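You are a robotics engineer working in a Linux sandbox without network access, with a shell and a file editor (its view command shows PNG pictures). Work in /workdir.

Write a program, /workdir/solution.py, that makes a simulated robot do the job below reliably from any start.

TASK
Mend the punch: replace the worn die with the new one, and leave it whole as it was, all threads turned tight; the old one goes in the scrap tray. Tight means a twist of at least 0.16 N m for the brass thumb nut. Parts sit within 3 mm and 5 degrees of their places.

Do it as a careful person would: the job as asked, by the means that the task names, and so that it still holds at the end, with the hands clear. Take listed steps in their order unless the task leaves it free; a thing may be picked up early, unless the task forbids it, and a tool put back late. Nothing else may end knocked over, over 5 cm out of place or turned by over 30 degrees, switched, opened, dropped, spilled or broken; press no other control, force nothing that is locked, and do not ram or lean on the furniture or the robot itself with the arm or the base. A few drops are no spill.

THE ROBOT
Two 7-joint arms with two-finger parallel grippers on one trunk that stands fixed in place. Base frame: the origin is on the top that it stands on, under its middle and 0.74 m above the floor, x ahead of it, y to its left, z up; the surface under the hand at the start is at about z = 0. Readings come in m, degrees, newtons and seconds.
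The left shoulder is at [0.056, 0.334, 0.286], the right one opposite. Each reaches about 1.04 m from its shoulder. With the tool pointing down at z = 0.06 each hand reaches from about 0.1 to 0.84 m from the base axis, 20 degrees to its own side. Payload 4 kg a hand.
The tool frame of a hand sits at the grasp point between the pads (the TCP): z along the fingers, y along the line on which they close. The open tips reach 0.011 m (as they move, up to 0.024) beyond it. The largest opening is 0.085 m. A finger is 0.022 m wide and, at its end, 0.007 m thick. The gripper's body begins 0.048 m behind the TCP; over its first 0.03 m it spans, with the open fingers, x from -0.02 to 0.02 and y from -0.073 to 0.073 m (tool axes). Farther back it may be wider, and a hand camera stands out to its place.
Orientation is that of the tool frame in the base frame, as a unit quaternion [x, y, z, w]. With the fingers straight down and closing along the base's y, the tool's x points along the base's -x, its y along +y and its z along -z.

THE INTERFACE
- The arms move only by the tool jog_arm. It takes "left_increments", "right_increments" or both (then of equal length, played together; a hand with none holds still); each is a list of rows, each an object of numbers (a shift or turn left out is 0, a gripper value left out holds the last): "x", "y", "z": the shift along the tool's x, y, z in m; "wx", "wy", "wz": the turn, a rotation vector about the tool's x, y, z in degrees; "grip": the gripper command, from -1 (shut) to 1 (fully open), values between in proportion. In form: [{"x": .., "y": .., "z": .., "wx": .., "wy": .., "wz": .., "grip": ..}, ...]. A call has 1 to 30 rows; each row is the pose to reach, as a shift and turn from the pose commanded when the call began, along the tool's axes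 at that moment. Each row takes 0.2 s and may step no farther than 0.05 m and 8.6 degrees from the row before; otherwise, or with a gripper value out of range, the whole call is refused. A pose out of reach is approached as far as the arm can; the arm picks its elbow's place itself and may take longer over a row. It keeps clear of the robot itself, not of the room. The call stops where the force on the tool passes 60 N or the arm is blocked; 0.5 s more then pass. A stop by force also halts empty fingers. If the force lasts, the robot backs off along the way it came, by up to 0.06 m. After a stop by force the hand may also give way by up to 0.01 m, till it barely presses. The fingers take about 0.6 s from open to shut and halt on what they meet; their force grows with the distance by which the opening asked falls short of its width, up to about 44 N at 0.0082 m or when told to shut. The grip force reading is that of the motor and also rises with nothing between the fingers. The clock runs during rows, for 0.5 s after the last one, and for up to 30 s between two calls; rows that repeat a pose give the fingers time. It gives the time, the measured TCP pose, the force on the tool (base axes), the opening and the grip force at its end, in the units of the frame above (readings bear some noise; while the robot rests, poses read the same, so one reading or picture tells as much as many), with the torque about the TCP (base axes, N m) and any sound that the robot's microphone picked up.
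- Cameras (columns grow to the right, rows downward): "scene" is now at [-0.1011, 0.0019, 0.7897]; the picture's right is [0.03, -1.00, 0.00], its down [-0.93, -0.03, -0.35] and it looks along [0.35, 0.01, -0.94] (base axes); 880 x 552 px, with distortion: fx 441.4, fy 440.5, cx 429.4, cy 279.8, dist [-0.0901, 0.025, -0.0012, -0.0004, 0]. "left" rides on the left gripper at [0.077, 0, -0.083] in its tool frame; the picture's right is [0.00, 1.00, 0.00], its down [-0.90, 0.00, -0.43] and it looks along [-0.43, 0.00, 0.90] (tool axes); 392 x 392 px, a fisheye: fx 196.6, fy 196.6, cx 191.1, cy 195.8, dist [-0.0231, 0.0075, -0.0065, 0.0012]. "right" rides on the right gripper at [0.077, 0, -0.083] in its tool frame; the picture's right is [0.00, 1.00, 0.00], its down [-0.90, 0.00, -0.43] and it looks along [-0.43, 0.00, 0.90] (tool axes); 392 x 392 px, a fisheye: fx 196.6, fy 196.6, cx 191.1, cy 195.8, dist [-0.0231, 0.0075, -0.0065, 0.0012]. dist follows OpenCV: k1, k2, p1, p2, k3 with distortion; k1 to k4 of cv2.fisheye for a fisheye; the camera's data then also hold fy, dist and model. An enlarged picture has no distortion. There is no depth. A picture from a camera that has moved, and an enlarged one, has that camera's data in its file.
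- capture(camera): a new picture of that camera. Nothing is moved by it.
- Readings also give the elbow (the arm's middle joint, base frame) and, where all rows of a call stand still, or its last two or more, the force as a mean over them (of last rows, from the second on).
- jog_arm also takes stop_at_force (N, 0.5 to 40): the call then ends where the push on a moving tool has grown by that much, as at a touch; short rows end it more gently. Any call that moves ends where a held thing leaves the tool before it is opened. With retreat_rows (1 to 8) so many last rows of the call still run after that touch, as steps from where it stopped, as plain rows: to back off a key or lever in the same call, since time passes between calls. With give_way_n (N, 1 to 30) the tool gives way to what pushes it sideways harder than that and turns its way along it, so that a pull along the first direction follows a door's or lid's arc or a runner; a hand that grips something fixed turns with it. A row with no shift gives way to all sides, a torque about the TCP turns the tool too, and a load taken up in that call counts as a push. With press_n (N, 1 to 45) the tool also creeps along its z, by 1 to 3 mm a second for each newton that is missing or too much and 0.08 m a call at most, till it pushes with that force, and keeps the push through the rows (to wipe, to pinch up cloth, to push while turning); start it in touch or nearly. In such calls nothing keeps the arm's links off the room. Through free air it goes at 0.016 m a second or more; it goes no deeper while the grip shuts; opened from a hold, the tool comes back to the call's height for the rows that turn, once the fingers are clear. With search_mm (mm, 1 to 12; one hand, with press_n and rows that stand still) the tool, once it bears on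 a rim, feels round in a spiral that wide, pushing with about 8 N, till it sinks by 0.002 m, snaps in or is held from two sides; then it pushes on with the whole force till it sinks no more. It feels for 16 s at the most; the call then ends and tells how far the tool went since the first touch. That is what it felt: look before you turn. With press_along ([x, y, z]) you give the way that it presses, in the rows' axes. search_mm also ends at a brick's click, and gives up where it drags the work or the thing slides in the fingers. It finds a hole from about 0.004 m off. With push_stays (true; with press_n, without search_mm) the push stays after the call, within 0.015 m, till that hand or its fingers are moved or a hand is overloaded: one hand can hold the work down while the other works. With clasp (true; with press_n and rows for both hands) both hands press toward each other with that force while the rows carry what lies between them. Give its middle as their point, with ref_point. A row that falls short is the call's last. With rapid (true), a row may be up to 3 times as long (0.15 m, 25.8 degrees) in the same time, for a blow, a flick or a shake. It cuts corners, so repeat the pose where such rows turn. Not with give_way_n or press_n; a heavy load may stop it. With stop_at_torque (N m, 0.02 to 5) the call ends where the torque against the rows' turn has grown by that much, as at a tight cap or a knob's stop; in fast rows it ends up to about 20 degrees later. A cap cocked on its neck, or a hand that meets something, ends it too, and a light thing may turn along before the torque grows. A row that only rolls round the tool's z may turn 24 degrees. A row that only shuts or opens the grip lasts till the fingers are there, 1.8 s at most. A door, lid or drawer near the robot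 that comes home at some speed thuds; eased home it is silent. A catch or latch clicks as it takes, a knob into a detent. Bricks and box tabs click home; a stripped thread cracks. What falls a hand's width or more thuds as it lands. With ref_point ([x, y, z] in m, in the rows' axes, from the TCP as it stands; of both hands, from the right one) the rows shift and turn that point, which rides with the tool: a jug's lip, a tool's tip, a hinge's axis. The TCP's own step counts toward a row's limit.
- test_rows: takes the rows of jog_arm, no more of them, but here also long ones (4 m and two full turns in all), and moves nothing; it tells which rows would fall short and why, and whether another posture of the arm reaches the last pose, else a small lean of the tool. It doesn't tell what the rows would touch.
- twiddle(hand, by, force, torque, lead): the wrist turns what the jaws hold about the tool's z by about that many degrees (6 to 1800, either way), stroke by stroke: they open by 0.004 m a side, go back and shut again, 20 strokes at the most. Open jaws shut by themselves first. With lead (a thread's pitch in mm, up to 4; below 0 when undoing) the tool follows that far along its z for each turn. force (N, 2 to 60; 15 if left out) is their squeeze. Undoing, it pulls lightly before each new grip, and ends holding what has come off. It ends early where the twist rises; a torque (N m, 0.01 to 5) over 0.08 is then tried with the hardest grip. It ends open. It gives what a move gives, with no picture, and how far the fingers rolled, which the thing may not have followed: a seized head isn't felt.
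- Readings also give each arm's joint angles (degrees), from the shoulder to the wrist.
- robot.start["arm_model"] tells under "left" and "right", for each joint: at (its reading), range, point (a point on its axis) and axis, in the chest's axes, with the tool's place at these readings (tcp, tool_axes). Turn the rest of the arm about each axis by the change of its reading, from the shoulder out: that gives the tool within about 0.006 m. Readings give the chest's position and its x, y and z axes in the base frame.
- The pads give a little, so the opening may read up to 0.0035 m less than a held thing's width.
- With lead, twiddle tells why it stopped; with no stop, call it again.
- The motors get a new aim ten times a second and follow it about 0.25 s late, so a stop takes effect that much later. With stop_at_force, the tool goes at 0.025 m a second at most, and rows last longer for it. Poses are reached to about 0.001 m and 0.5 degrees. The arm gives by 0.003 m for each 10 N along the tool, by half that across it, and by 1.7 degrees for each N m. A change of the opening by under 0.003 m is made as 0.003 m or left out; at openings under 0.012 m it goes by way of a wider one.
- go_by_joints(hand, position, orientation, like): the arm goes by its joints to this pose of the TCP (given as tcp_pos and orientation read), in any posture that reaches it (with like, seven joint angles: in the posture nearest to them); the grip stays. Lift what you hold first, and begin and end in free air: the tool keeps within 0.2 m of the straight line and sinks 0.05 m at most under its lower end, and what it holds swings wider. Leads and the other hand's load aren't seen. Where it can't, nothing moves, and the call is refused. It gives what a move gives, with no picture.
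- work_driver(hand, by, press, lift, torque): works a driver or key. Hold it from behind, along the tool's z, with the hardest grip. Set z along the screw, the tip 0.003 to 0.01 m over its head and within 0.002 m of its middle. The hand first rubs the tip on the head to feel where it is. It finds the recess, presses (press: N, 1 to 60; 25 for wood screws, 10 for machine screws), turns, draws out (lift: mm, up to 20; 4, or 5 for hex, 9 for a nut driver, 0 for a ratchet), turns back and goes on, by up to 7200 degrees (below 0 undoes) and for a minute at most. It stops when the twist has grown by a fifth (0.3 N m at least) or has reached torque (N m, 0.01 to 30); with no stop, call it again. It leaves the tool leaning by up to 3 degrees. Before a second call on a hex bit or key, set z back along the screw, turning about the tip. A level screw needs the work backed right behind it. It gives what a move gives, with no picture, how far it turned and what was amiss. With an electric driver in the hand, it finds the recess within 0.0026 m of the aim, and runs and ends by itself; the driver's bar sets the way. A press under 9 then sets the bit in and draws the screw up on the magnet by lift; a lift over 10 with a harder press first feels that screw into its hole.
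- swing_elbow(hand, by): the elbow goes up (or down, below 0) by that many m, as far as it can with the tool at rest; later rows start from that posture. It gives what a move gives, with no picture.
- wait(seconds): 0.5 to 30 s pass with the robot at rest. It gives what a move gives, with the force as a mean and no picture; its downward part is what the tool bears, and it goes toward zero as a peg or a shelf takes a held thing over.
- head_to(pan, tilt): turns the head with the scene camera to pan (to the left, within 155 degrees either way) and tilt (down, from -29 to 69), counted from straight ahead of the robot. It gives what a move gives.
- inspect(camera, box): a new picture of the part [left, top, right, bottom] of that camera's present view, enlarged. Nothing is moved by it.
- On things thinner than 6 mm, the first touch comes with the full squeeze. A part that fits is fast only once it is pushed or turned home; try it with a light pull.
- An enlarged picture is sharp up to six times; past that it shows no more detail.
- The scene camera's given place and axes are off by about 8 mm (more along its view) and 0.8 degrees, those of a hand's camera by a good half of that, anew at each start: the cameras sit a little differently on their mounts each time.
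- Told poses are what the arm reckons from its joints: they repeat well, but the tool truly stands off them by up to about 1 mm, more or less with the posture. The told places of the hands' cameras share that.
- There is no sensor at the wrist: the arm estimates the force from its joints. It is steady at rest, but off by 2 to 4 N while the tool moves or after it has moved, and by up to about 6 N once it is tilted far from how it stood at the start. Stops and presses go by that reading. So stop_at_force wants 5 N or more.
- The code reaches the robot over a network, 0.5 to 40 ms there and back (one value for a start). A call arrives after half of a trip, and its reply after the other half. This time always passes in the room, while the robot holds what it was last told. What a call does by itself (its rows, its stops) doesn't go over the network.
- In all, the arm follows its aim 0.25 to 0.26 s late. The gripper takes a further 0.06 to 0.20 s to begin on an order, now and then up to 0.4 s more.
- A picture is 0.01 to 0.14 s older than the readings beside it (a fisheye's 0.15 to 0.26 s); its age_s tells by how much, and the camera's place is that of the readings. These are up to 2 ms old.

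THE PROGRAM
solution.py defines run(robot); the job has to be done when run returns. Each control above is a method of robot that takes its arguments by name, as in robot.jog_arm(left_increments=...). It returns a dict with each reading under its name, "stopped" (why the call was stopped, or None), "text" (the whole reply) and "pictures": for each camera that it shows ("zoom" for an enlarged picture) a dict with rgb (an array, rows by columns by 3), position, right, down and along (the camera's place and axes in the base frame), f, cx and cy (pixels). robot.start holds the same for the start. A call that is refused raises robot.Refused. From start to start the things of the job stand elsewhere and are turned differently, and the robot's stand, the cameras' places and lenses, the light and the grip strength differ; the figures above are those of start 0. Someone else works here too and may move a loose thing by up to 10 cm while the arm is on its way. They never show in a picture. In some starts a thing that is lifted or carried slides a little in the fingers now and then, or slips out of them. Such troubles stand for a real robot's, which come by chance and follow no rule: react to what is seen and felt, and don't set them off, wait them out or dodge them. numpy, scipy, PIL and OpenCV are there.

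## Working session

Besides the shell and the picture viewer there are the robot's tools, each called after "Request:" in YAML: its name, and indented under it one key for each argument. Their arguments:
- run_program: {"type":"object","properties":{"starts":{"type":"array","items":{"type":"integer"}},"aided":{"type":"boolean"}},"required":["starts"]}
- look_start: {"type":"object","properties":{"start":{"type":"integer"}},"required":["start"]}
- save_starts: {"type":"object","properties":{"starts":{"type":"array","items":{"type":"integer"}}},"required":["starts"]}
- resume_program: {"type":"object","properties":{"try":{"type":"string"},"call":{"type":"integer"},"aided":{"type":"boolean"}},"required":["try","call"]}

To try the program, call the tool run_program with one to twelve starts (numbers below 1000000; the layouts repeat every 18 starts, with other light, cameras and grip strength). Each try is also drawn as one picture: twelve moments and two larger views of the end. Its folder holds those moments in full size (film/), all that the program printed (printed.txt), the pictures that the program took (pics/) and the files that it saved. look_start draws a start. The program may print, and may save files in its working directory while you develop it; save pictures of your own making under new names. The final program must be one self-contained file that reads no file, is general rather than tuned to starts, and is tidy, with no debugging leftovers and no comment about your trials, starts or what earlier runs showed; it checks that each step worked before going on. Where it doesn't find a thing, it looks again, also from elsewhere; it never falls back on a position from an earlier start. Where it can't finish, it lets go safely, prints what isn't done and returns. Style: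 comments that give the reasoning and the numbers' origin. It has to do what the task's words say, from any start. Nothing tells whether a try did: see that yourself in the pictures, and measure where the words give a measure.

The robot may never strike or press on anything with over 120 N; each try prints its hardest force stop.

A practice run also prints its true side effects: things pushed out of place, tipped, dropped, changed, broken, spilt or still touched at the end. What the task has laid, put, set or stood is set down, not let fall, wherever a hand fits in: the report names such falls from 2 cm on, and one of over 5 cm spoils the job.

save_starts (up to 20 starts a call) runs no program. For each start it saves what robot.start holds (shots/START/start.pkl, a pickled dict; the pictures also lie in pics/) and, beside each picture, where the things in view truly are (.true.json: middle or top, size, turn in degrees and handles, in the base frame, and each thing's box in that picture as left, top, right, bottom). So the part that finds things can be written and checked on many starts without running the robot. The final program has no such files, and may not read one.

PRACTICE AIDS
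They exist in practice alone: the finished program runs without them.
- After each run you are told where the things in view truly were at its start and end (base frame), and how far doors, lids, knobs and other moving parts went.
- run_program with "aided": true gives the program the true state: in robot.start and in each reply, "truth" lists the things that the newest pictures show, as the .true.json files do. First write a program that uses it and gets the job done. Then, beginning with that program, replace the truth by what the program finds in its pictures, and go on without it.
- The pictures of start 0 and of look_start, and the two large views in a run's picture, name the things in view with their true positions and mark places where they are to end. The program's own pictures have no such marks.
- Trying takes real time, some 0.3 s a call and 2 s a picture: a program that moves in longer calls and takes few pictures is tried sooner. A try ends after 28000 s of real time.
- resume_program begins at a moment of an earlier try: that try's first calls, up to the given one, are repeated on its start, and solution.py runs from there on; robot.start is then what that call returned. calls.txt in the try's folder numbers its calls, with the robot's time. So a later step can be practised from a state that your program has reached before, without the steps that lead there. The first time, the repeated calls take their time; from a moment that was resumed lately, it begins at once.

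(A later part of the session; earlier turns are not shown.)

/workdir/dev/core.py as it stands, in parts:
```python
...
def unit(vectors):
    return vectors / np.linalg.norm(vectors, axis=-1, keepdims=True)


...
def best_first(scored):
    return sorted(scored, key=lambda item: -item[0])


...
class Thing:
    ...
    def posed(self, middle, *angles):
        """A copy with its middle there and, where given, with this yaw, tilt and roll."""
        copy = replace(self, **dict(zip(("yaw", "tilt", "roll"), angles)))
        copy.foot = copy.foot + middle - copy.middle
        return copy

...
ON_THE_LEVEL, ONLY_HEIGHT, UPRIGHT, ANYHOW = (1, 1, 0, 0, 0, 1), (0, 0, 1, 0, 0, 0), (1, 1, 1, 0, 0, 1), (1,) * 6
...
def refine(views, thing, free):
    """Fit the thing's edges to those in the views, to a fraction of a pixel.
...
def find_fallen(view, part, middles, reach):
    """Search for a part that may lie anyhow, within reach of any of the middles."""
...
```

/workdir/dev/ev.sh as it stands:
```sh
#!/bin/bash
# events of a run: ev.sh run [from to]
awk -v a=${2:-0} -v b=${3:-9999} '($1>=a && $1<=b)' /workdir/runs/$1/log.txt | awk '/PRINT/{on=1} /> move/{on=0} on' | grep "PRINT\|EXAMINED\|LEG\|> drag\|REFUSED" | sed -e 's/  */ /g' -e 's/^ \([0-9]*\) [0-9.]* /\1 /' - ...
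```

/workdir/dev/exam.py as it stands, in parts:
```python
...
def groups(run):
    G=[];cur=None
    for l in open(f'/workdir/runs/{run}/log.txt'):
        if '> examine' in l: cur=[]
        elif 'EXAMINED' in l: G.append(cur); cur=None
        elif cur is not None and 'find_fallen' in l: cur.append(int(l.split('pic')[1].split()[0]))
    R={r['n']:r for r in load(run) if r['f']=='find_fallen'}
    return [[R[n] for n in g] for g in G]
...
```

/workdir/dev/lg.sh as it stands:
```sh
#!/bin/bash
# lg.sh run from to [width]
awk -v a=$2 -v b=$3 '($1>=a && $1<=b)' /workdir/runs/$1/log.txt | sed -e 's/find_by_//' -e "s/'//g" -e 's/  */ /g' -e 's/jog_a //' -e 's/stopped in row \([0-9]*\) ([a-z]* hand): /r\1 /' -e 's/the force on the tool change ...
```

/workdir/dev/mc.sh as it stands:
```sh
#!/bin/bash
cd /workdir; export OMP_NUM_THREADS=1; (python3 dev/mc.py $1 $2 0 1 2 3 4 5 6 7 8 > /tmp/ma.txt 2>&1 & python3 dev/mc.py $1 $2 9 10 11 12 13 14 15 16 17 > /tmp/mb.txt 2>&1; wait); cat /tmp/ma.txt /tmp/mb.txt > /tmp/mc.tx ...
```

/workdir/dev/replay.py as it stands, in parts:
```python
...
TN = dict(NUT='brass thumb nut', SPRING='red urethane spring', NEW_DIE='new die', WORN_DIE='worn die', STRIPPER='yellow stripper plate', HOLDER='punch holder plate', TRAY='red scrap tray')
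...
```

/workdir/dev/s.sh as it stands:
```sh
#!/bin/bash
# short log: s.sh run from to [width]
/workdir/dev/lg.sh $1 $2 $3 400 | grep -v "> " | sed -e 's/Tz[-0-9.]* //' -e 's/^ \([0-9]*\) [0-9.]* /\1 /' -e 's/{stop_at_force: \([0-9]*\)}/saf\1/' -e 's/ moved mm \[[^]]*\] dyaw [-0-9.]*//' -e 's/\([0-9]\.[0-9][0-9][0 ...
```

Request:
run_program:
  starts: [36,37,38,39,40,41,42,46,49,50,52,53]
  aided: true

```text
start 36: the program ran to its end; ended at 1520 s after 793 calls; force stops 0; side effects: none; picture: runs/019_start36/film.png
truly, at the start (base frame, m): new die middle [0.045, -0.131, 0.01], turned -87.0 degrees; yellow stripper plate middle [0.143, 0.107, 0.042], turned -88.0 degrees; red urethane spring middle [0.141, 0.165, 0.063], turned -88.0 degrees; red urethane spring middle [0.145, 0.049, 0.063], turned -88.0 degrees; punch holder plate middle [0.143, 0.107, 0.082], turned -88.0 degrees; brass thumb nut middle [0.141, 0.165, 0.104], turned -88.0 degrees; brass thumb nut middle [0.145, 0.049, 0.104], turned -88.0 degrees; scrap tray top [0.214, -0.18, 0.005], turned -88.0 degrees; leaflet middle [0.397, 0.177, 0.133], turned -94.0 degrees; red scrap tray middle [0.214, -0.18, 0.016], turned -88.0 degrees
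truly, at the end (base frame, m): new die middle [0.143, 0.108, 0.026], turned 19.0 degrees; yellow stripper plate middle [0.143, 0.108, 0.042], turned -88.0 degrees; red urethane spring middle [0.141, 0.165, 0.063], turned -86.0 degrees; red urethane spring middle [0.145, 0.05, 0.063], turned -19.0 degrees; punch holder plate middle [0.143, 0.108, 0.082], turned -88.0 degrees; brass thumb nut middle [0.141, 0.165, 0.104], turned 76.0 degrees; brass thumb nut middle [0.145, 0.049, 0.104], turned -41.0 degrees; worn die middle [0.216, -0.18, 0.015], turned -113.0 degrees; scrap tray top [0.213, -0.18, 0.005], turned -88.0 degrees; safety goggles middle [0.462, 0.64, 0.037], turned -103.0 degrees
END sim 1520 calls 704 cpu 175

start 37: the program ran to its end; ended at 839 s after 468 calls; force stops 0; side effects: none; picture: runs/019_start37/film.png
truly, at the start (base frame, m): new die middle [0.025, -0.155, 0.01], turned -45.0 degrees; yellow stripper plate middle [0.156, -0.022, 0.042], turned -91.0 degrees; red urethane spring middle [0.158, 0.036, 0.063], turned -91.0 degrees; red urethane spring middle [0.155, -0.08, 0.063], turned -91.0 degrees; punch holder plate middle [0.156, -0.022, 0.082], turned -91.0 degrees; brass thumb nut middle [0.158, 0.036, 0.104], turned -91.0 degrees; brass thumb nut middle [0.155, -0.08, 0.104], turned -91.0 degrees; scrap tray top [0.21, -0.313, 0.005], turned -91.0 degrees; leaflet middle [0.459, 0.035, 0.133], turned -98.0 degrees; ear defenders middle [0.465, -0.569, 0.041], turned -81.0 degrees
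truly, at the end (base frame, m): new die middle [0.156, -0.022, 0.026], turned -150.0 degrees; yellow stripper plate middle [0.156, -0.022, 0.042], turned -91.0 degrees; red urethane spring middle [0.23, 0.173, 0.015], turned -90.0 degrees; red urethane spring middle [0.33, -0.24, 0.016], turned 54.0 degrees; punch holder plate middle [0.241, 0.246, 0.049], turned -90.0 degrees; brass thumb nut middle [0.272, 0.09, 0.009], turned -19.0 degrees; brass thumb nut middle [0.254, -0.161, 0.009], turned -168.0 degrees; worn die middle [0.206, -0.312, 0.015], turned 131.0 degrees; scrap tray top [0.211, -0.313, 0.005], turned -91.0 degrees; ear defenders middle [0.465, -0.569, 0.041], turned -81.0 degrees
405: Stopped: the left spring could not be moved.
END sim 839 calls 405 cpu 85

start 38: the program ran to its end; ended at 422 s after 254 calls; force stops 0; side effects: none; picture: runs/019_start38/film.png
truly, at the start (base frame, m): new die middle [0.107, -0.059, 0.01], turned -128.0 degrees; yellow stripper plate middle [0.161, 0.082, 0.042], turned -95.0 degrees; red urethane spring middle [0.166, 0.14, 0.063], turned -95.0 degrees; red urethane spring middle [0.156, 0.024, 0.063], turned -95.0 degrees; punch holder plate middle [0.161, 0.082, 0.082], turned -95.0 degrees; brass thumb nut middle [0.166, 0.14, 0.104], turned -95.0 degrees; brass thumb nut middle [0.156, 0.024, 0.104], turned -95.0 degrees; scrap tray top [0.195, -0.212, 0.005], turned -95.0 degrees; leaflet middle [0.403, 0.001, 0.133], turned -93.0 degrees; red scrap tray middle [0.195, -0.212, 0.016], turned -95.0 degrees; ear defenders middle [0.432, -0.484, 0.041], turned -85.0 degrees; safety goggles middle [0.546, 0.57, 0.037], turned -110.0 degrees
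truly, at the end (base frame, m): new die middle [0.307, -0.412, 0.01], turned 152.0 degrees; yellow stripper plate middle [0.161, 0.082, 0.042], turned -95.0 degrees; red urethane spring middle [0.156, 0.024, 0.063], turned -95.0 degrees; punch holder plate middle [0.161, 0.082, 0.082], turned -95.0 degrees; brass thumb nut middle [0.166, 0.14, 0.104], turned -95.0 degrees; brass thumb nut middle [0.209, 0.261, 0.015], turned 34.0 degrees; scrap tray top [0.195, -0.212, 0.005], turned -95.0 degrees
201: Stopped: the right nut could not be moved.
END sim 422 calls 201 cpu 62

start 39: the program ran to its end; ended at 1398 s after 628 calls; force stops 0; side effects: none; picture: runs/019_start39/film.png
truly, at the start (base frame, m): new die middle [0.004, -0.149, 0.01], turned -6.0 degrees; yellow stripper plate middle [0.172, -0.016, 0.042], turned -100.0 degrees; red urethane spring middle [0.182, 0.041, 0.063], turned -100.0 degrees; red urethane spring middle [0.162, -0.073, 0.063], turned -100.0 degrees; punch holder plate middle [0.172, -0.016, 0.082], turned -100.0 degrees; brass thumb nut middle [0.182, 0.041, 0.104], turned -100.0 degrees; brass thumb nut middle [0.162, -0.073, 0.104], turned -100.0 degrees; worn die middle [0.172, -0.016, 0.026], turned -100.0 degrees; scrap tray top [0.18, -0.312, 0.005], turned -100.0 degrees; leaflet middle [0.42, -0.169, 0.133], turned -110.0 degrees; ear defenders middle [0.391, -0.604, 0.041], turned -90.0 degrees; red scrap tray middle [0.18, -0.312, 0.016], turned -100.0 degrees
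truly, at the end (base frame, m): new die middle [0.004, -0.149, 0.01], turned -6.0 degrees; yellow stripper plate middle [0.252, -0.06, 0.005], turned -102.0 degrees; red urethane spring middle [0.415, 0.235, 0.016], turned -55.0 degrees; red urethane spring middle [0.398, 0.144, 0.016], turned -145.0 degrees; punch holder plate middle [0.298, 0.236, 0.049], turned -115.0 degrees; brass thumb nut middle [0.182, 0.181, 0.009], turned 145.0 degrees; brass thumb nut middle [0.347, 0.074, 0.009], turned 175.0 degrees; worn die middle [0.172, -0.016, 0.026], turned -100.0 degrees; scrap tray top [0.18, -0.312, 0.005], turned -100.0 degrees; ear defenders middle [0.391, -0.604, 0.041], turned -90.0 degrees
537: Stopped: the stripper plate could not be moved.
END sim 1398 calls 539 cpu 484

start 40: the program ran to its end; ended at 943 s after 483 calls; force stops 0; side effects: none; picture: runs/019_start40/film.png
truly, at the start (base frame, m): new die middle [0.229, 0.124, 0.01], turned -142.0 degrees; yellow stripper plate middle [0.119, 0.108, 0.042], turned -83.0 degrees; red urethane spring middle [0.112, 0.166, 0.063], turned -83.0 degrees; red urethane spring middle [0.126, 0.05, 0.063], turned -83.0 degrees; punch holder plate middle [0.119, 0.108, 0.082], turned -83.0 degrees; brass thumb nut middle [0.112, 0.166, 0.104], turned -83.0 degrees; brass thumb nut middle [0.126, 0.05, 0.104], turned -83.0 degrees; scrap tray top [0.216, -0.172, 0.005], turned -83.0 degrees; leaflet middle [0.378, 0.264, 0.133], turned -74.0 degrees; safety goggles middle [0.39, 0.667, 0.037], turned -98.0 degrees; red scrap tray middle [0.216, -0.172, 0.016], turned -83.0 degrees
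truly, at the end (base frame, m): new die middle [0.119, 0.108, 0.026], turned -77.0 degrees; yellow stripper plate middle [0.119, 0.108, 0.042], turned -83.0 degrees; red urethane spring middle [0.111, 0.165, 0.063], turned -75.0 degrees; red urethane spring middle [0.126, 0.05, 0.063], turned -60.0 degrees; punch holder plate middle [0.164, 0.383, 0.049], turned -112.0 degrees; brass thumb nut middle [0.211, 0.247, 0.009], turned 172.0 degrees; brass thumb nut middle [0.254, 0.0, 0.009], turned -128.0 degrees; worn die middle [0.217, -0.167, 0.015], turned -131.0 degrees; scrap tray top [0.216, -0.172, 0.005], turned -83.0 degrees; safety goggles middle [0.39, 0.667, 0.037], turned -98.0 degrees
416: Stopped: the holder plate could not be moved.
END sim 943 calls 416 cpu 178

start 41: the program ran to its end; ended at 758 s after 522 calls; force stops 0; side effects: die scrap was pushed out of place; picture: runs/019_start41/film.png
truly, at the start (base frame, m): new die middle [0.298, -0.218, 0.01], turned -49.0 degrees; yellow stripper plate middle [0.199, -0.247, 0.042], turned -59.0 degrees; red urethane spring middle [0.169, -0.197, 0.063], turned -59.0 degrees; red urethane spring middle [0.229, -0.297, 0.063], turned -59.0 degrees; punch holder plate middle [0.199, -0.247, 0.082], turned -59.0 degrees; brass thumb nut middle [0.169, -0.197, 0.104], turned -59.0 degrees; brass thumb nut middle [0.229, -0.297, 0.104], turned -59.0 degrees; scrap tray top [0.4, -0.465, 0.005], turned -59.0 degrees; leaflet middle [0.473, -0.108, 0.133], turned -53.0 degrees; red scrap tray middle [0.4, -0.465, 0.016], turned -59.0 degrees
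truly, at the end (base frame, m): new die middle [0.298, -0.218, 0.01], turned -49.0 degrees; yellow stripper plate middle [0.253, 0.125, 0.005], turned 0.0 degrees; red urethane spring middle [0.092, -0.108, 0.016], turned -103.0 degrees; red urethane spring middle [0.328, -0.15, 0.016], turned -105.0 degrees; punch holder plate middle [0.129, 0.025, 0.049], turned -13.0 degrees; brass thumb nut middle [0.254, -0.096, 0.01], turned -12.0 degrees; brass thumb nut middle [0.362, -0.271, 0.009], turned 5.0 degrees; worn die middle [0.144, -0.089, 0.01], turned -56.0 degrees; scrap tray top [0.25, -0.116, 0.019], turned -25.0 degrees; red scrap tray middle [0.249, -0.118, 0.029], turned -25.0 degrees; leaflet middle [0.473, -0.108, 0.133], turned -53.0 degrees; safety goggles middle [0.223, 0.374, 0.037], turned -74.0 degrees
349: Stopped: row 1 steps farther than a row can; nothing moved.
END sim 755 calls 349 cpu 89

start 42: the program ran to its end; ended at 1098 s after 557 calls; force stops 0; side effects: none; picture: runs/019_start42/film.png
truly, at the start (base frame, m): new die middle [0.257, 0.158, 0.01], turned 60.0 degrees; yellow stripper plate middle [0.158, 0.121, 0.042], turned -103.0 degrees; red urethane spring middle [0.171, 0.177, 0.063], turned -103.0 degrees; punch holder plate middle [0.158, 0.121, 0.082], turned -103.0 degrees; brass thumb nut middle [0.171, 0.177, 0.104], turned -103.0 degrees; brass thumb nut middle [0.144, 0.065, 0.104], turned -103.0 degrees; scrap tray top [0.15, -0.175, 0.005], turned -103.0 degrees; leaflet middle [0.416, 0.014, 0.133], turned -89.0 degrees; safety goggles middle [0.607, 0.55, 0.037], turned -118.0 degrees
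truly, at the end (base frame, m): new die middle [0.158, 0.121, 0.026], turned 2.0 degrees; yellow stripper plate middle [0.158, 0.121, 0.042], turned -103.0 degrees; red urethane spring middle [0.171, 0.178, 0.063], turned -102.0 degrees; red urethane spring middle [0.145, 0.065, 0.063], turned 35.0 degrees; punch holder plate middle [0.22, 0.126, 0.041], turned -104.0 degrees; brass thumb nut middle [0.2, 0.289, 0.009], turned -48.0 degrees; brass thumb nut middle [0.24, -0.001, 0.009], turned 161.0 degrees; worn die middle [0.151, -0.178, 0.015], turned -118.0 degrees; scrap tray top [0.15, -0.176, 0.005], turned -103.0 degrees; ear defenders middle [0.347, -0.477, 0.041], turned -93.0 degrees
483: Stopped: the holder plate could not be moved.
END sim 1098 calls 483 cpu 233

start 46: the program ran to its end; ended at 1467 s after 723 calls; force stops 0; side effects: none; picture: runs/019_start46/film.png
truly, at the start (base frame, m): new die middle [0.126, -0.069, 0.01], turned 58.0 degrees; yellow stripper plate middle [0.139, 0.119, 0.042], turned -77.0 degrees; red urethane spring middle [0.126, 0.175, 0.063], turned -77.0 degrees; red urethane spring middle [0.153, 0.063, 0.063], turned -77.0 degrees; punch holder plate middle [0.139, 0.119, 0.082], turned -77.0 degrees; brass thumb nut middle [0.126, 0.175, 0.104], turned -77.0 degrees; brass thumb nut middle [0.153, 0.063, 0.104], turned -77.0 degrees; scrap tray top [0.265, -0.149, 0.005], turned -77.0 degrees; leaflet middle [0.395, 0.109, 0.133], turned -77.0 degrees; red scrap tray middle [0.265, -0.149, 0.016], turned -77.0 degrees
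truly, at the end (base frame, m): new die middle [0.14, 0.119, 0.026], turned 131.0 degrees; yellow stripper plate middle [0.139, 0.119, 0.042], turned -77.0 degrees; red urethane spring middle [0.126, 0.176, 0.063], turned -121.0 degrees; red urethane spring middle [0.153, 0.063, 0.063], turned -78.0 degrees; punch holder plate middle [0.139, 0.119, 0.082], turned -77.0 degrees; brass thumb nut middle [0.126, 0.175, 0.104], turned 115.0 degrees; brass thumb nut middle [0.153, 0.063, 0.104], turned 91.0 degrees; worn die middle [0.264, -0.149, 0.015], turned -154.0 degrees; scrap tray top [0.265, -0.149, 0.005], turned -77.0 degrees; safety goggles middle [0.351, 0.703, 0.037], turned -92.0 degrees
END sim 1467 calls 645 cpu 202

start 49: the program ran to its end; ended at 1280 s after 711 calls; force stops 0; side effects: none; picture: runs/019_start49/film.png
truly, at the start (base frame, m): new die middle [0.081, -0.195, 0.01], turned 0.0 degrees; yellow stripper plate middle [0.148, 0.118, 0.042], turned -90.0 degrees; red urethane spring middle [0.148, 0.176, 0.063], turned -90.0 degrees; red urethane spring middle [0.148, 0.06, 0.063], turned -90.0 degrees; punch holder plate middle [0.148, 0.118, 0.082], turned -90.0 degrees; brass thumb nut middle [0.148, 0.176, 0.104], turned -90.0 degrees; brass thumb nut middle [0.148, 0.06, 0.104], turned -90.0 degrees; scrap tray top [0.189, -0.052, 0.005], turned -137.0 degrees; leaflet middle [0.434, 0.159, 0.133], turned -92.0 degrees; red scrap tray middle [0.189, -0.052, 0.016], turned -137.0 degrees; safety goggles middle [0.487, 0.638, 0.037], turned -105.0 degrees
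truly, at the end (base frame, m): new die middle [0.081, -0.195, 0.01], turned 0.0 degrees; yellow stripper plate middle [0.037, 0.171, 0.018], turned -17.0 degrees; red urethane spring middle [0.29, -0.144, 0.016], turned -180.0 degrees; red urethane spring middle [0.333, 0.051, 0.016], turned -100.0 degrees; punch holder plate middle [0.225, 0.388, 0.049], turned 45.0 degrees; brass thumb nut middle [0.273, 0.162, 0.009], turned 32.0 degrees; brass thumb nut middle [0.253, 0.255, 0.009], turned -67.0 degrees; worn die middle [0.148, 0.118, 0.026], turned -90.0 degrees; scrap tray top [0.188, -0.061, 0.005], turned -139.0 degrees; ear defenders middle [0.469, -0.422, 0.041], turned -80.0 degrees
461: Stopped: the stripper plate could not be moved.
END sim 1280 calls 466 cpu 333

start 50: the program ran to its end; ended at 931 s after 432 calls; force stops 0; side effects: none; picture: runs/019_start50/film.png
truly, at the start (base frame, m): new die middle [0.166, -0.002, 0.01], turned -94.0 degrees; yellow stripper plate middle [0.134, 0.142, 0.042], turned -82.0 degrees; red urethane spring middle [0.127, 0.2, 0.063], turned -82.0 degrees; red urethane spring middle [0.142, 0.085, 0.063], turned -82.0 degrees; punch holder plate middle [0.134, 0.142, 0.082], turned -82.0 degrees; brass thumb nut middle [0.127, 0.2, 0.104], turned -82.0 degrees; brass thumb nut middle [0.142, 0.085, 0.104], turned -82.0 degrees; scrap tray top [0.233, -0.137, 0.005], turned -82.0 degrees; leaflet middle [0.407, 0.124, 0.133], turned -95.0 degrees; safety goggles middle [0.401, 0.703, 0.037], turned -97.0 degrees; red scrap tray middle [0.233, -0.137, 0.016], turned -82.0 degrees
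truly, at the end (base frame, m): new die middle [0.166, -0.002, 0.01], turned -94.0 degrees; yellow stripper plate middle [0.134, 0.142, 0.042], turned -82.0 degrees; red urethane spring middle [0.126, 0.2, 0.063], turned -82.0 degrees; red urethane spring middle [0.24, -0.046, 0.015], turned -98.0 degrees; punch holder plate middle [0.177, 0.422, 0.049], turned -128.0 degrees; brass thumb nut middle [0.236, 0.272, 0.009], turned 29.0 degrees; brass thumb nut middle [0.326, -0.273, 0.009], turned 167.0 degrees; worn die middle [0.134, 0.142, 0.026], turned -82.0 degrees; scrap tray top [0.233, -0.137, 0.005], turned -82.0 degrees; safety goggles middle [0.401, 0.703, 0.037], turned -97.0 degrees
364: Stopped: the right spring could not be moved.
END sim 931 calls 364 cpu 204

start 52: the program ran to its end; ended at 1181 s after 595 calls; force stops 0; side effects: none; picture: runs/019_start52/film.png
truly, at the start (base frame, m): new die middle [0.234, 0.022, 0.01], turned -123.0 degrees; yellow stripper plate middle [0.18, 0.158, 0.042], turned -89.0 degrees; red urethane spring middle [0.179, 0.216, 0.063], turned -89.0 degrees; punch holder plate middle [0.18, 0.158, 0.082], turned -89.0 degrees; brass thumb nut middle [0.179, 0.216, 0.104], turned -89.0 degrees; brass thumb nut middle [0.182, 0.1, 0.104], turned -89.0 degrees; scrap tray top [0.248, -0.13, 0.005], turned -89.0 degrees; leaflet middle [0.443, 0.266, 0.133], turned -77.0 degrees; red scrap tray middle [0.248, -0.13, 0.016], turned -89.0 degrees; safety goggles middle [0.507, 0.687, 0.037], turned -104.0 degrees
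truly, at the end (base frame, m): new die middle [0.181, 0.159, 0.026], turned -2.0 degrees; yellow stripper plate middle [0.181, 0.159, 0.042], turned -89.0 degrees; punch holder plate middle [0.181, 0.159, 0.082], turned -89.0 degrees; brass thumb nut middle [0.179, 0.216, 0.104], turned 108.0 degrees; brass thumb nut middle [0.182, 0.1, 0.104], turned 55.0 degrees; worn die middle [0.246, -0.133, 0.015], turned 90.0 degrees; scrap tray top [0.247, -0.134, 0.005], turned -88.0 degrees
END sim 1181 calls 530 cpu 92

start 53: the program ran to its end; ended at 1648 s after 757 calls; force stops 0; side effects: none; picture: runs/019_start53/film.png
truly, at the start (base frame, m): new die middle [0.124, -0.031, 0.01], turned -89.0 degrees; yellow stripper plate middle [0.21, -0.157, 0.042], turned -75.0 degrees; red urethane spring middle [0.195, -0.1, 0.063], turned -75.0 degrees; red urethane spring middle [0.224, -0.213, 0.063], turned -75.0 degrees; punch holder plate middle [0.21, -0.157, 0.082], turned -75.0 degrees; brass thumb nut middle [0.195, -0.1, 0.104], turned -75.0 degrees; brass thumb nut middle [0.224, -0.213, 0.104], turned -75.0 degrees; worn die middle [0.21, -0.157, 0.026], turned -75.0 degrees; scrap tray top [0.271, -0.379, 0.005], turned 102.0 degrees; leaflet middle [0.412, 0.008, 0.133], turned -70.0 degrees; red scrap tray middle [0.271, -0.379, 0.016], turned 102.0 degrees
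truly, at the end (base frame, m): new die middle [0.124, -0.031, 0.01], turned -89.0 degrees; yellow stripper plate middle [0.123, -0.169, 0.005], turned -77.0 degrees; red urethane spring middle [0.207, 0.289, 0.016], turned -59.0 degrees; red urethane spring middle [0.434, -0.306, 0.016], turned -98.0 degrees; punch holder plate middle [0.213, 0.123, 0.049], turned 105.0 degrees; brass thumb nut middle [0.163, 0.018, 0.009], turned -39.0 degrees; brass thumb nut middle [0.362, -0.271, 0.009], turned -126.0 degrees; worn die middle [0.21, -0.157, 0.026], turned -75.0 degrees; scrap tray top [0.271, -0.38, 0.005], turned 102.0 degrees
649: Stopped: the stripper plate could not be moved.
END sim 1648 calls 651 cpu 577
```

```bash
cd /workdir; for s in 36 37 38 39 40 41 42 46 49 50 52 53; do echo "== $s: $(grep 'STAGED\|not in the fingers; t' runs/019_start$s/log.txt | sed -e 's/  */ /g' -e 's/^ \([0-9]*\) [0-9.]* PRINT/\1/' -e 's/ is not in the fingers; trying again//' -e 's/ tilt.*//' -e 's/STAGED.*/S/' | tr '\n' ';')"; done; echo; dev/ev.sh 019_start37 300 380 | head -24; echo; dev/ev.sh 019_start38 | head -24
```

```text
== 36: 79 S;84 the right nut;148 S;153 the left nut;322 S;327 the right spring;377 S;382 the stripper plate;421 S;426 the worn die;
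== 37: 76 S;81 the right nut;175 S;180 the right spring;254 S;259 the worn die;371 S;376 the left spring;
== 38: 73 S;78 the right nut;124 the right nut;
== 39: 73 S;78 the right nut;153 S;158 the holder plate;236 S;241 the stripper plate;
== 40: 125 S;130 the holder plate;285 S;290 the new die;363 S;368 the right spring;
== 41: 69 S;74 the right nut;139 S;144 the left nut;236 S;241 the worn die;
== 42: 111 S;116 the left nut;168 S;173 the right spring;223 S;228 the stripper plate;439 S;444 the holder plate;
== 46: 84 S;89 the right nut;217 S;222 the left nut;287 S;292 the left spring;338 S;343 the stripper plate;365 the stripper plate;436 the stripper plate;542 the left nut;
== 49: 119 S;124 the left nut;160 S;165 the holder plate;326 S;331 the right spring;381 S;386 the stripper plate;
== 50: 80 the right nut;103 S;108 the right nut;229 S;234 the holder plate;328 S;333 the right spring;
== 52: 77 S;82 the right nut;146 S;151 the left nut;319 S;324 the worn die;
== 53: 75 S;80 the right nut;158 S;163 the holder plate;214 S;219 the right spring;256 S;261 the left spring;329 S;334 the stripper plate;

371 STAGED left spring tilt 0.0 [0.19 0.06 0.14]
376 the left spring is not in the fingers

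73 STAGED right nut tilt 45 [0.16 0.02 0.17]
78 the right nut is not in the fingers
92 EX [0.105 -0.060 0.02] ypr 115 11 -141 [-60 -200] top -79 tilt 140/0
94 LEG left -30 w 0.029 top [1 0. 0.] pick [0.097 -0.069 0.031 233 -30] put [0.252 -0.359 0.031 -60 20] None
124 the right nut is not in the fingers
145 EX no [135 -547] top -82 tilt 7/0
147 EX no [205 -634] top -82 tilt 107/0
149 EX no [272 -601] top -80 tilt 118/0
160 EX no [170 -587] top -88 tilt 104/0
162 EX no [230 -569] top -90 tilt 83/0
164 EX no [270 -674] top -82 tilt 92/0
187 EX [0.176 0.033 0.052] ypr 86 5 108 [9 -106] top -45 tilt 108/0
187 there is no way to carry the right nut
189 there is no way to carry the right nut
189 > drag right nut
189 no hand gets at the right nut
191 there is no way to carry the right nut
191 > drag right nut
191 no hand gets at the right nut
193 there is no way to carry the right nut
193 > drag right nut
193 no hand gets at the right nut
195 there is no way to carry the right nut
195 > drag right nut
```

```bash
cd /workdir; export OMP_NUM_THREADS=1
dev/s.sh 019_start37 376 386 230 | head -14; grep -c NoWay runs/019_start37/log.txt; for s in "39 236 300" "40 383 395" "41 236 349" "42 439 470" "49 381 420" "50 328 352" "53 329 380"; do set -- $s; echo "== $1"; dev/ev.sh 019_start$1 $2 $3 | head -14; done
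```

```text
376 . r 1 p [0.157 0.036 0.155] y59.2 l-0.2 w0.000 F [0.1 0.6 -0.3] 
376 ! Lost in fit: the left spring is not in the fingers
376 PRINT the left spring is not in the fingers; trying again
377 . r 1 p [0.157 0.036 0.155] y59.2 l-0.2 w0.046 F [-0.1 0.8 -0.1] 
378 . r 2 p [0.156 0.036 0.185] y59.2 l0.2 w0.046 F [-0.9 -0.5 -0.1] 
380 . r 13 p [0.196 -0.032 0.220] y120.0 l0.1 w0.046 F [-0.6 0.7 -1.2] 
382 SEE find_fallen pic 382 left spring scores [0.75, 0.70, 0.66] at [0.204 0.160 0.035] miss mm [-9.5 -14.1] top 15.7 tilt 91/90
384 SEE find_fallen pic 384 left spring scores [0.75, 0.72, 0.71] at [0.235 0.160 0.044] miss mm [-10.1 -12.7] top 24.6 tilt 92/90
385 . r 21 p [0.220 0.158 0.159] y0.0 l-0.5 w0.046 F [-0.4 0.9 0. ] 
17
== 39
236 STAGED stripper plate tilt 15 [0.2 -0.02 0.16]
241 the stripper plate is not in the fingers
255 EX [0.250 -0.021 0.005] ypr -101 0 0 [-0.1 0.3] top 0.0 tilt 0/0 yaw 0.6
255 there is no way to carry the stripper plate
258 there is no way to carry the stripper plate
258 > drag stripper plate
278 EX [0.252 -0.060 0.005] ypr -102 0 0 [0. -0.2] top 0.0 tilt 0/0 yaw 0.0
278 LEG right 0 w 0.044 top [0. 0. 1] pick [0.252 -0.060 0.023 78 0.] put [0.506 0.18 0.023 450 0.] None
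285 the fingers met something at the stripper plate
299 EX [0.251 -0.060 0.005] ypr -102 0 0 [-0.6 -0.1] top 0.0 tilt 0/0 yaw -0.0
299 LEG right 0 w 0.044 top [0. 0. 1] pick [0.251 -0.060 0.023 77 0.] put [0.506 0.18 0.023 450 0.] None
== 40
== 41
236 STAGED worn die tilt 55 [0.33 -0.31 0.09]
241 the worn die is not in the fingers
255 EX [0.329 -0.407 0.01] ypr 158 0 0 
256 LEG right 0 w 0.031 top [0. 0. 1] pick [0.329 -0.407 0.032 45 0.] put [0.387 -0.455 0.037 22 0.] scrap tray
286 the tray is not where it was
286 LEG right 0 w 0.031 top [0. 0. 1] pick None put [0.287 -0.641 0.037 -60 0.] scrap tray
289 the tray is not where it was
289 LEG right 0 w 0.031 top [0. 0. 1] pick None put [-0.014 -0.649 0.037 -132 0.] scrap tray
292 the tray is not where it was
292 LEG right 0 w 0.031 top [0.2 0. 1] pick None put [-0.132 -0.435 0.037 -154 -10] scrap tray
296 the tray is not where it was
296 LEG right 0 w 0.031 top [0.3 0. 1] pick None put [0.014 -0.496 0.036 -101 -17] scrap tray
300 the tray is not where it was
300 LEG right 0 w 0.031 top [0. 0. 1] pick None put [-0.108 -0.681 0.037 -453 0.] scrap tray
== 42
439 STAGED holder plate tilt 0.0 [0.22 0.12 0.12]
444 the holder plate is not in the fingers
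467 EX [0.219 0.125 0.045] ypr -104 0 0 [-0.9 -0.2] top -1 tilt 0/0 yaw 0.3
467 there is no way to carry the holder plate
== 49
381 STAGED stripper plate tilt 0.0 [0.22 0.08 0.08]
386 the stripper plate is not in the fingers
400 EX [0.239 0.072 0.023] ypr -104 -12 -9 [-0.3 0.6] top 0.3 tilt 15/14 yaw 0.2
400 there is no way to carry the stripper plate
404 there is no way to carry the stripper plate
404 > drag stripper plate
== 50
328 STAGED right spring tilt 25 [0.14 0.12 0.12]
333 the right spring is not in the fingers
349 EX [0.131 0.204 0.037] ypr -171 -3 89 [5 4] top -26 tilt 89/0
349 there is no way to carry the right spring
352 there is no way to carry the right spring
352 > drag right spring
352 no hand gets at the right spring
== 53
329 STAGED stripper plate tilt 0.0 [0.14 -0.16 0.08]
334 the stripper plate is not in the fingers
348 EX [0.122 -0.169 0.005] ypr -77 0 0 [-0.2 -0.3] top 0.0 tilt 0/0 yaw -0.0
348 LEG left 0 w 0.044 top [0. 0. 1] pick [0.122 -0.169 0.023 -77 0.] put [0.074 -0.162 0.023 300 0.] None
355 the fingers met something at the stripper plate
369 EX [0.122 -0.169 0.005] ypr -77 0 0 [-0.3 -0.4] top 0.0 tilt 0/0 yaw -0.0
369 LEG left 0 w 0.044 top [0. 0. 1] pick [0.122 -0.169 0.023 -77 0.] put [0.074 -0.162 0.023 300 0.] None
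376 the fingers met something at the stripper plate
```

```bash
cd /workdir; export OMP_NUM_THREADS=1; cat > dev/exam2.py <<'E'
"""joint fits of all recorded examinations -> /tmp/ex_<run>.pkl"""
import sys; sys.path.insert(0,'/workdir/dev')
from exam import *
for run in sys.argv[1:]:
    out=[]
    for g in groups(run):
        if len(g)<2: continue
        views=[];starts=[]
        for r in g:
            f=[s for sc,s in find_fallen(r['view'],r['thing'],*r['args']) if sc>.45][:5]
            if f: views.append(r['view']); starts+=[s.posed(s.middle+a*unit(s.middle-r['view'].eye)) for s in f for a in np.linspace(-.012,.012,5)]
        if len(views)<2: continue
        sc,s=best_first(refine(views,s,ANYHOW) for s in starts)[0]
        T=[t for r in g for t in r['pic']['truth'] if t['name']==TN[g[0]['kind']]]
        t=min(T,key=lambda t:np.linalg.norm(t['centre']-s.middle)) if T else dict(centre=np.ones(3),tilt=0)
        out.append(dict(run=run,ns=[r['n'] for r in g],kind=g[0]['kind'],score=sc,pose=(s.foot,s.yaw,s.tilt,s.roll),d=np.linalg.norm(t['centre']-s.middle),tip=(s.tipped,t['tilt']),nv=len(views)))
    pickle.dump(out,open(f'/tmp/ex_{run}.pkl','wb'))
E
(ls runs | grep "^019" | xargs -P2 -n1 python3 dev/exam2.py > /tmp/ex.log 2>&1 &) ; sleep 1
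```

```text
(no output)
```

```bash
cd /workdir; ls; ls dev; wc -l src/*; cat /tmp/ex.log | tail -30; ls /tmp/ex_019*; ps aux | grep python | head
```

```text
dev
pics
runs
shots
solution.py
src
start0
all.sh
base0.py
build.sh
core.py
ev.sh
exam.py
exam2.py
geo.py
hooks.py
last.sh
layouts.py
lg.sh
log.sh
maps.py
mc.py
mc.sh
mock.py
mont.py
patch.py
probe.py
probe2.py
replay.py
s.sh
stage.py
state.py
views.py
   237 src/a_things.py
   375 src/b_vision.py
   333 src/c_arm.py
   248 src/d_room.py
   245 src/e_scout.py
   215 src/f_plan.py
   306 src/g_job.py
  1959 total
agent     5464  0.0  0.0   3528  2404 ?        S    01:55   0:00 xargs -P2 -n1 python3 dev/exam2.py
agent     5491  0.0  0.0   4320  2604 ?        S    01:56   0:00 grep pythonls: cannot access '/tmp/ex_019*': No such file or directory
```

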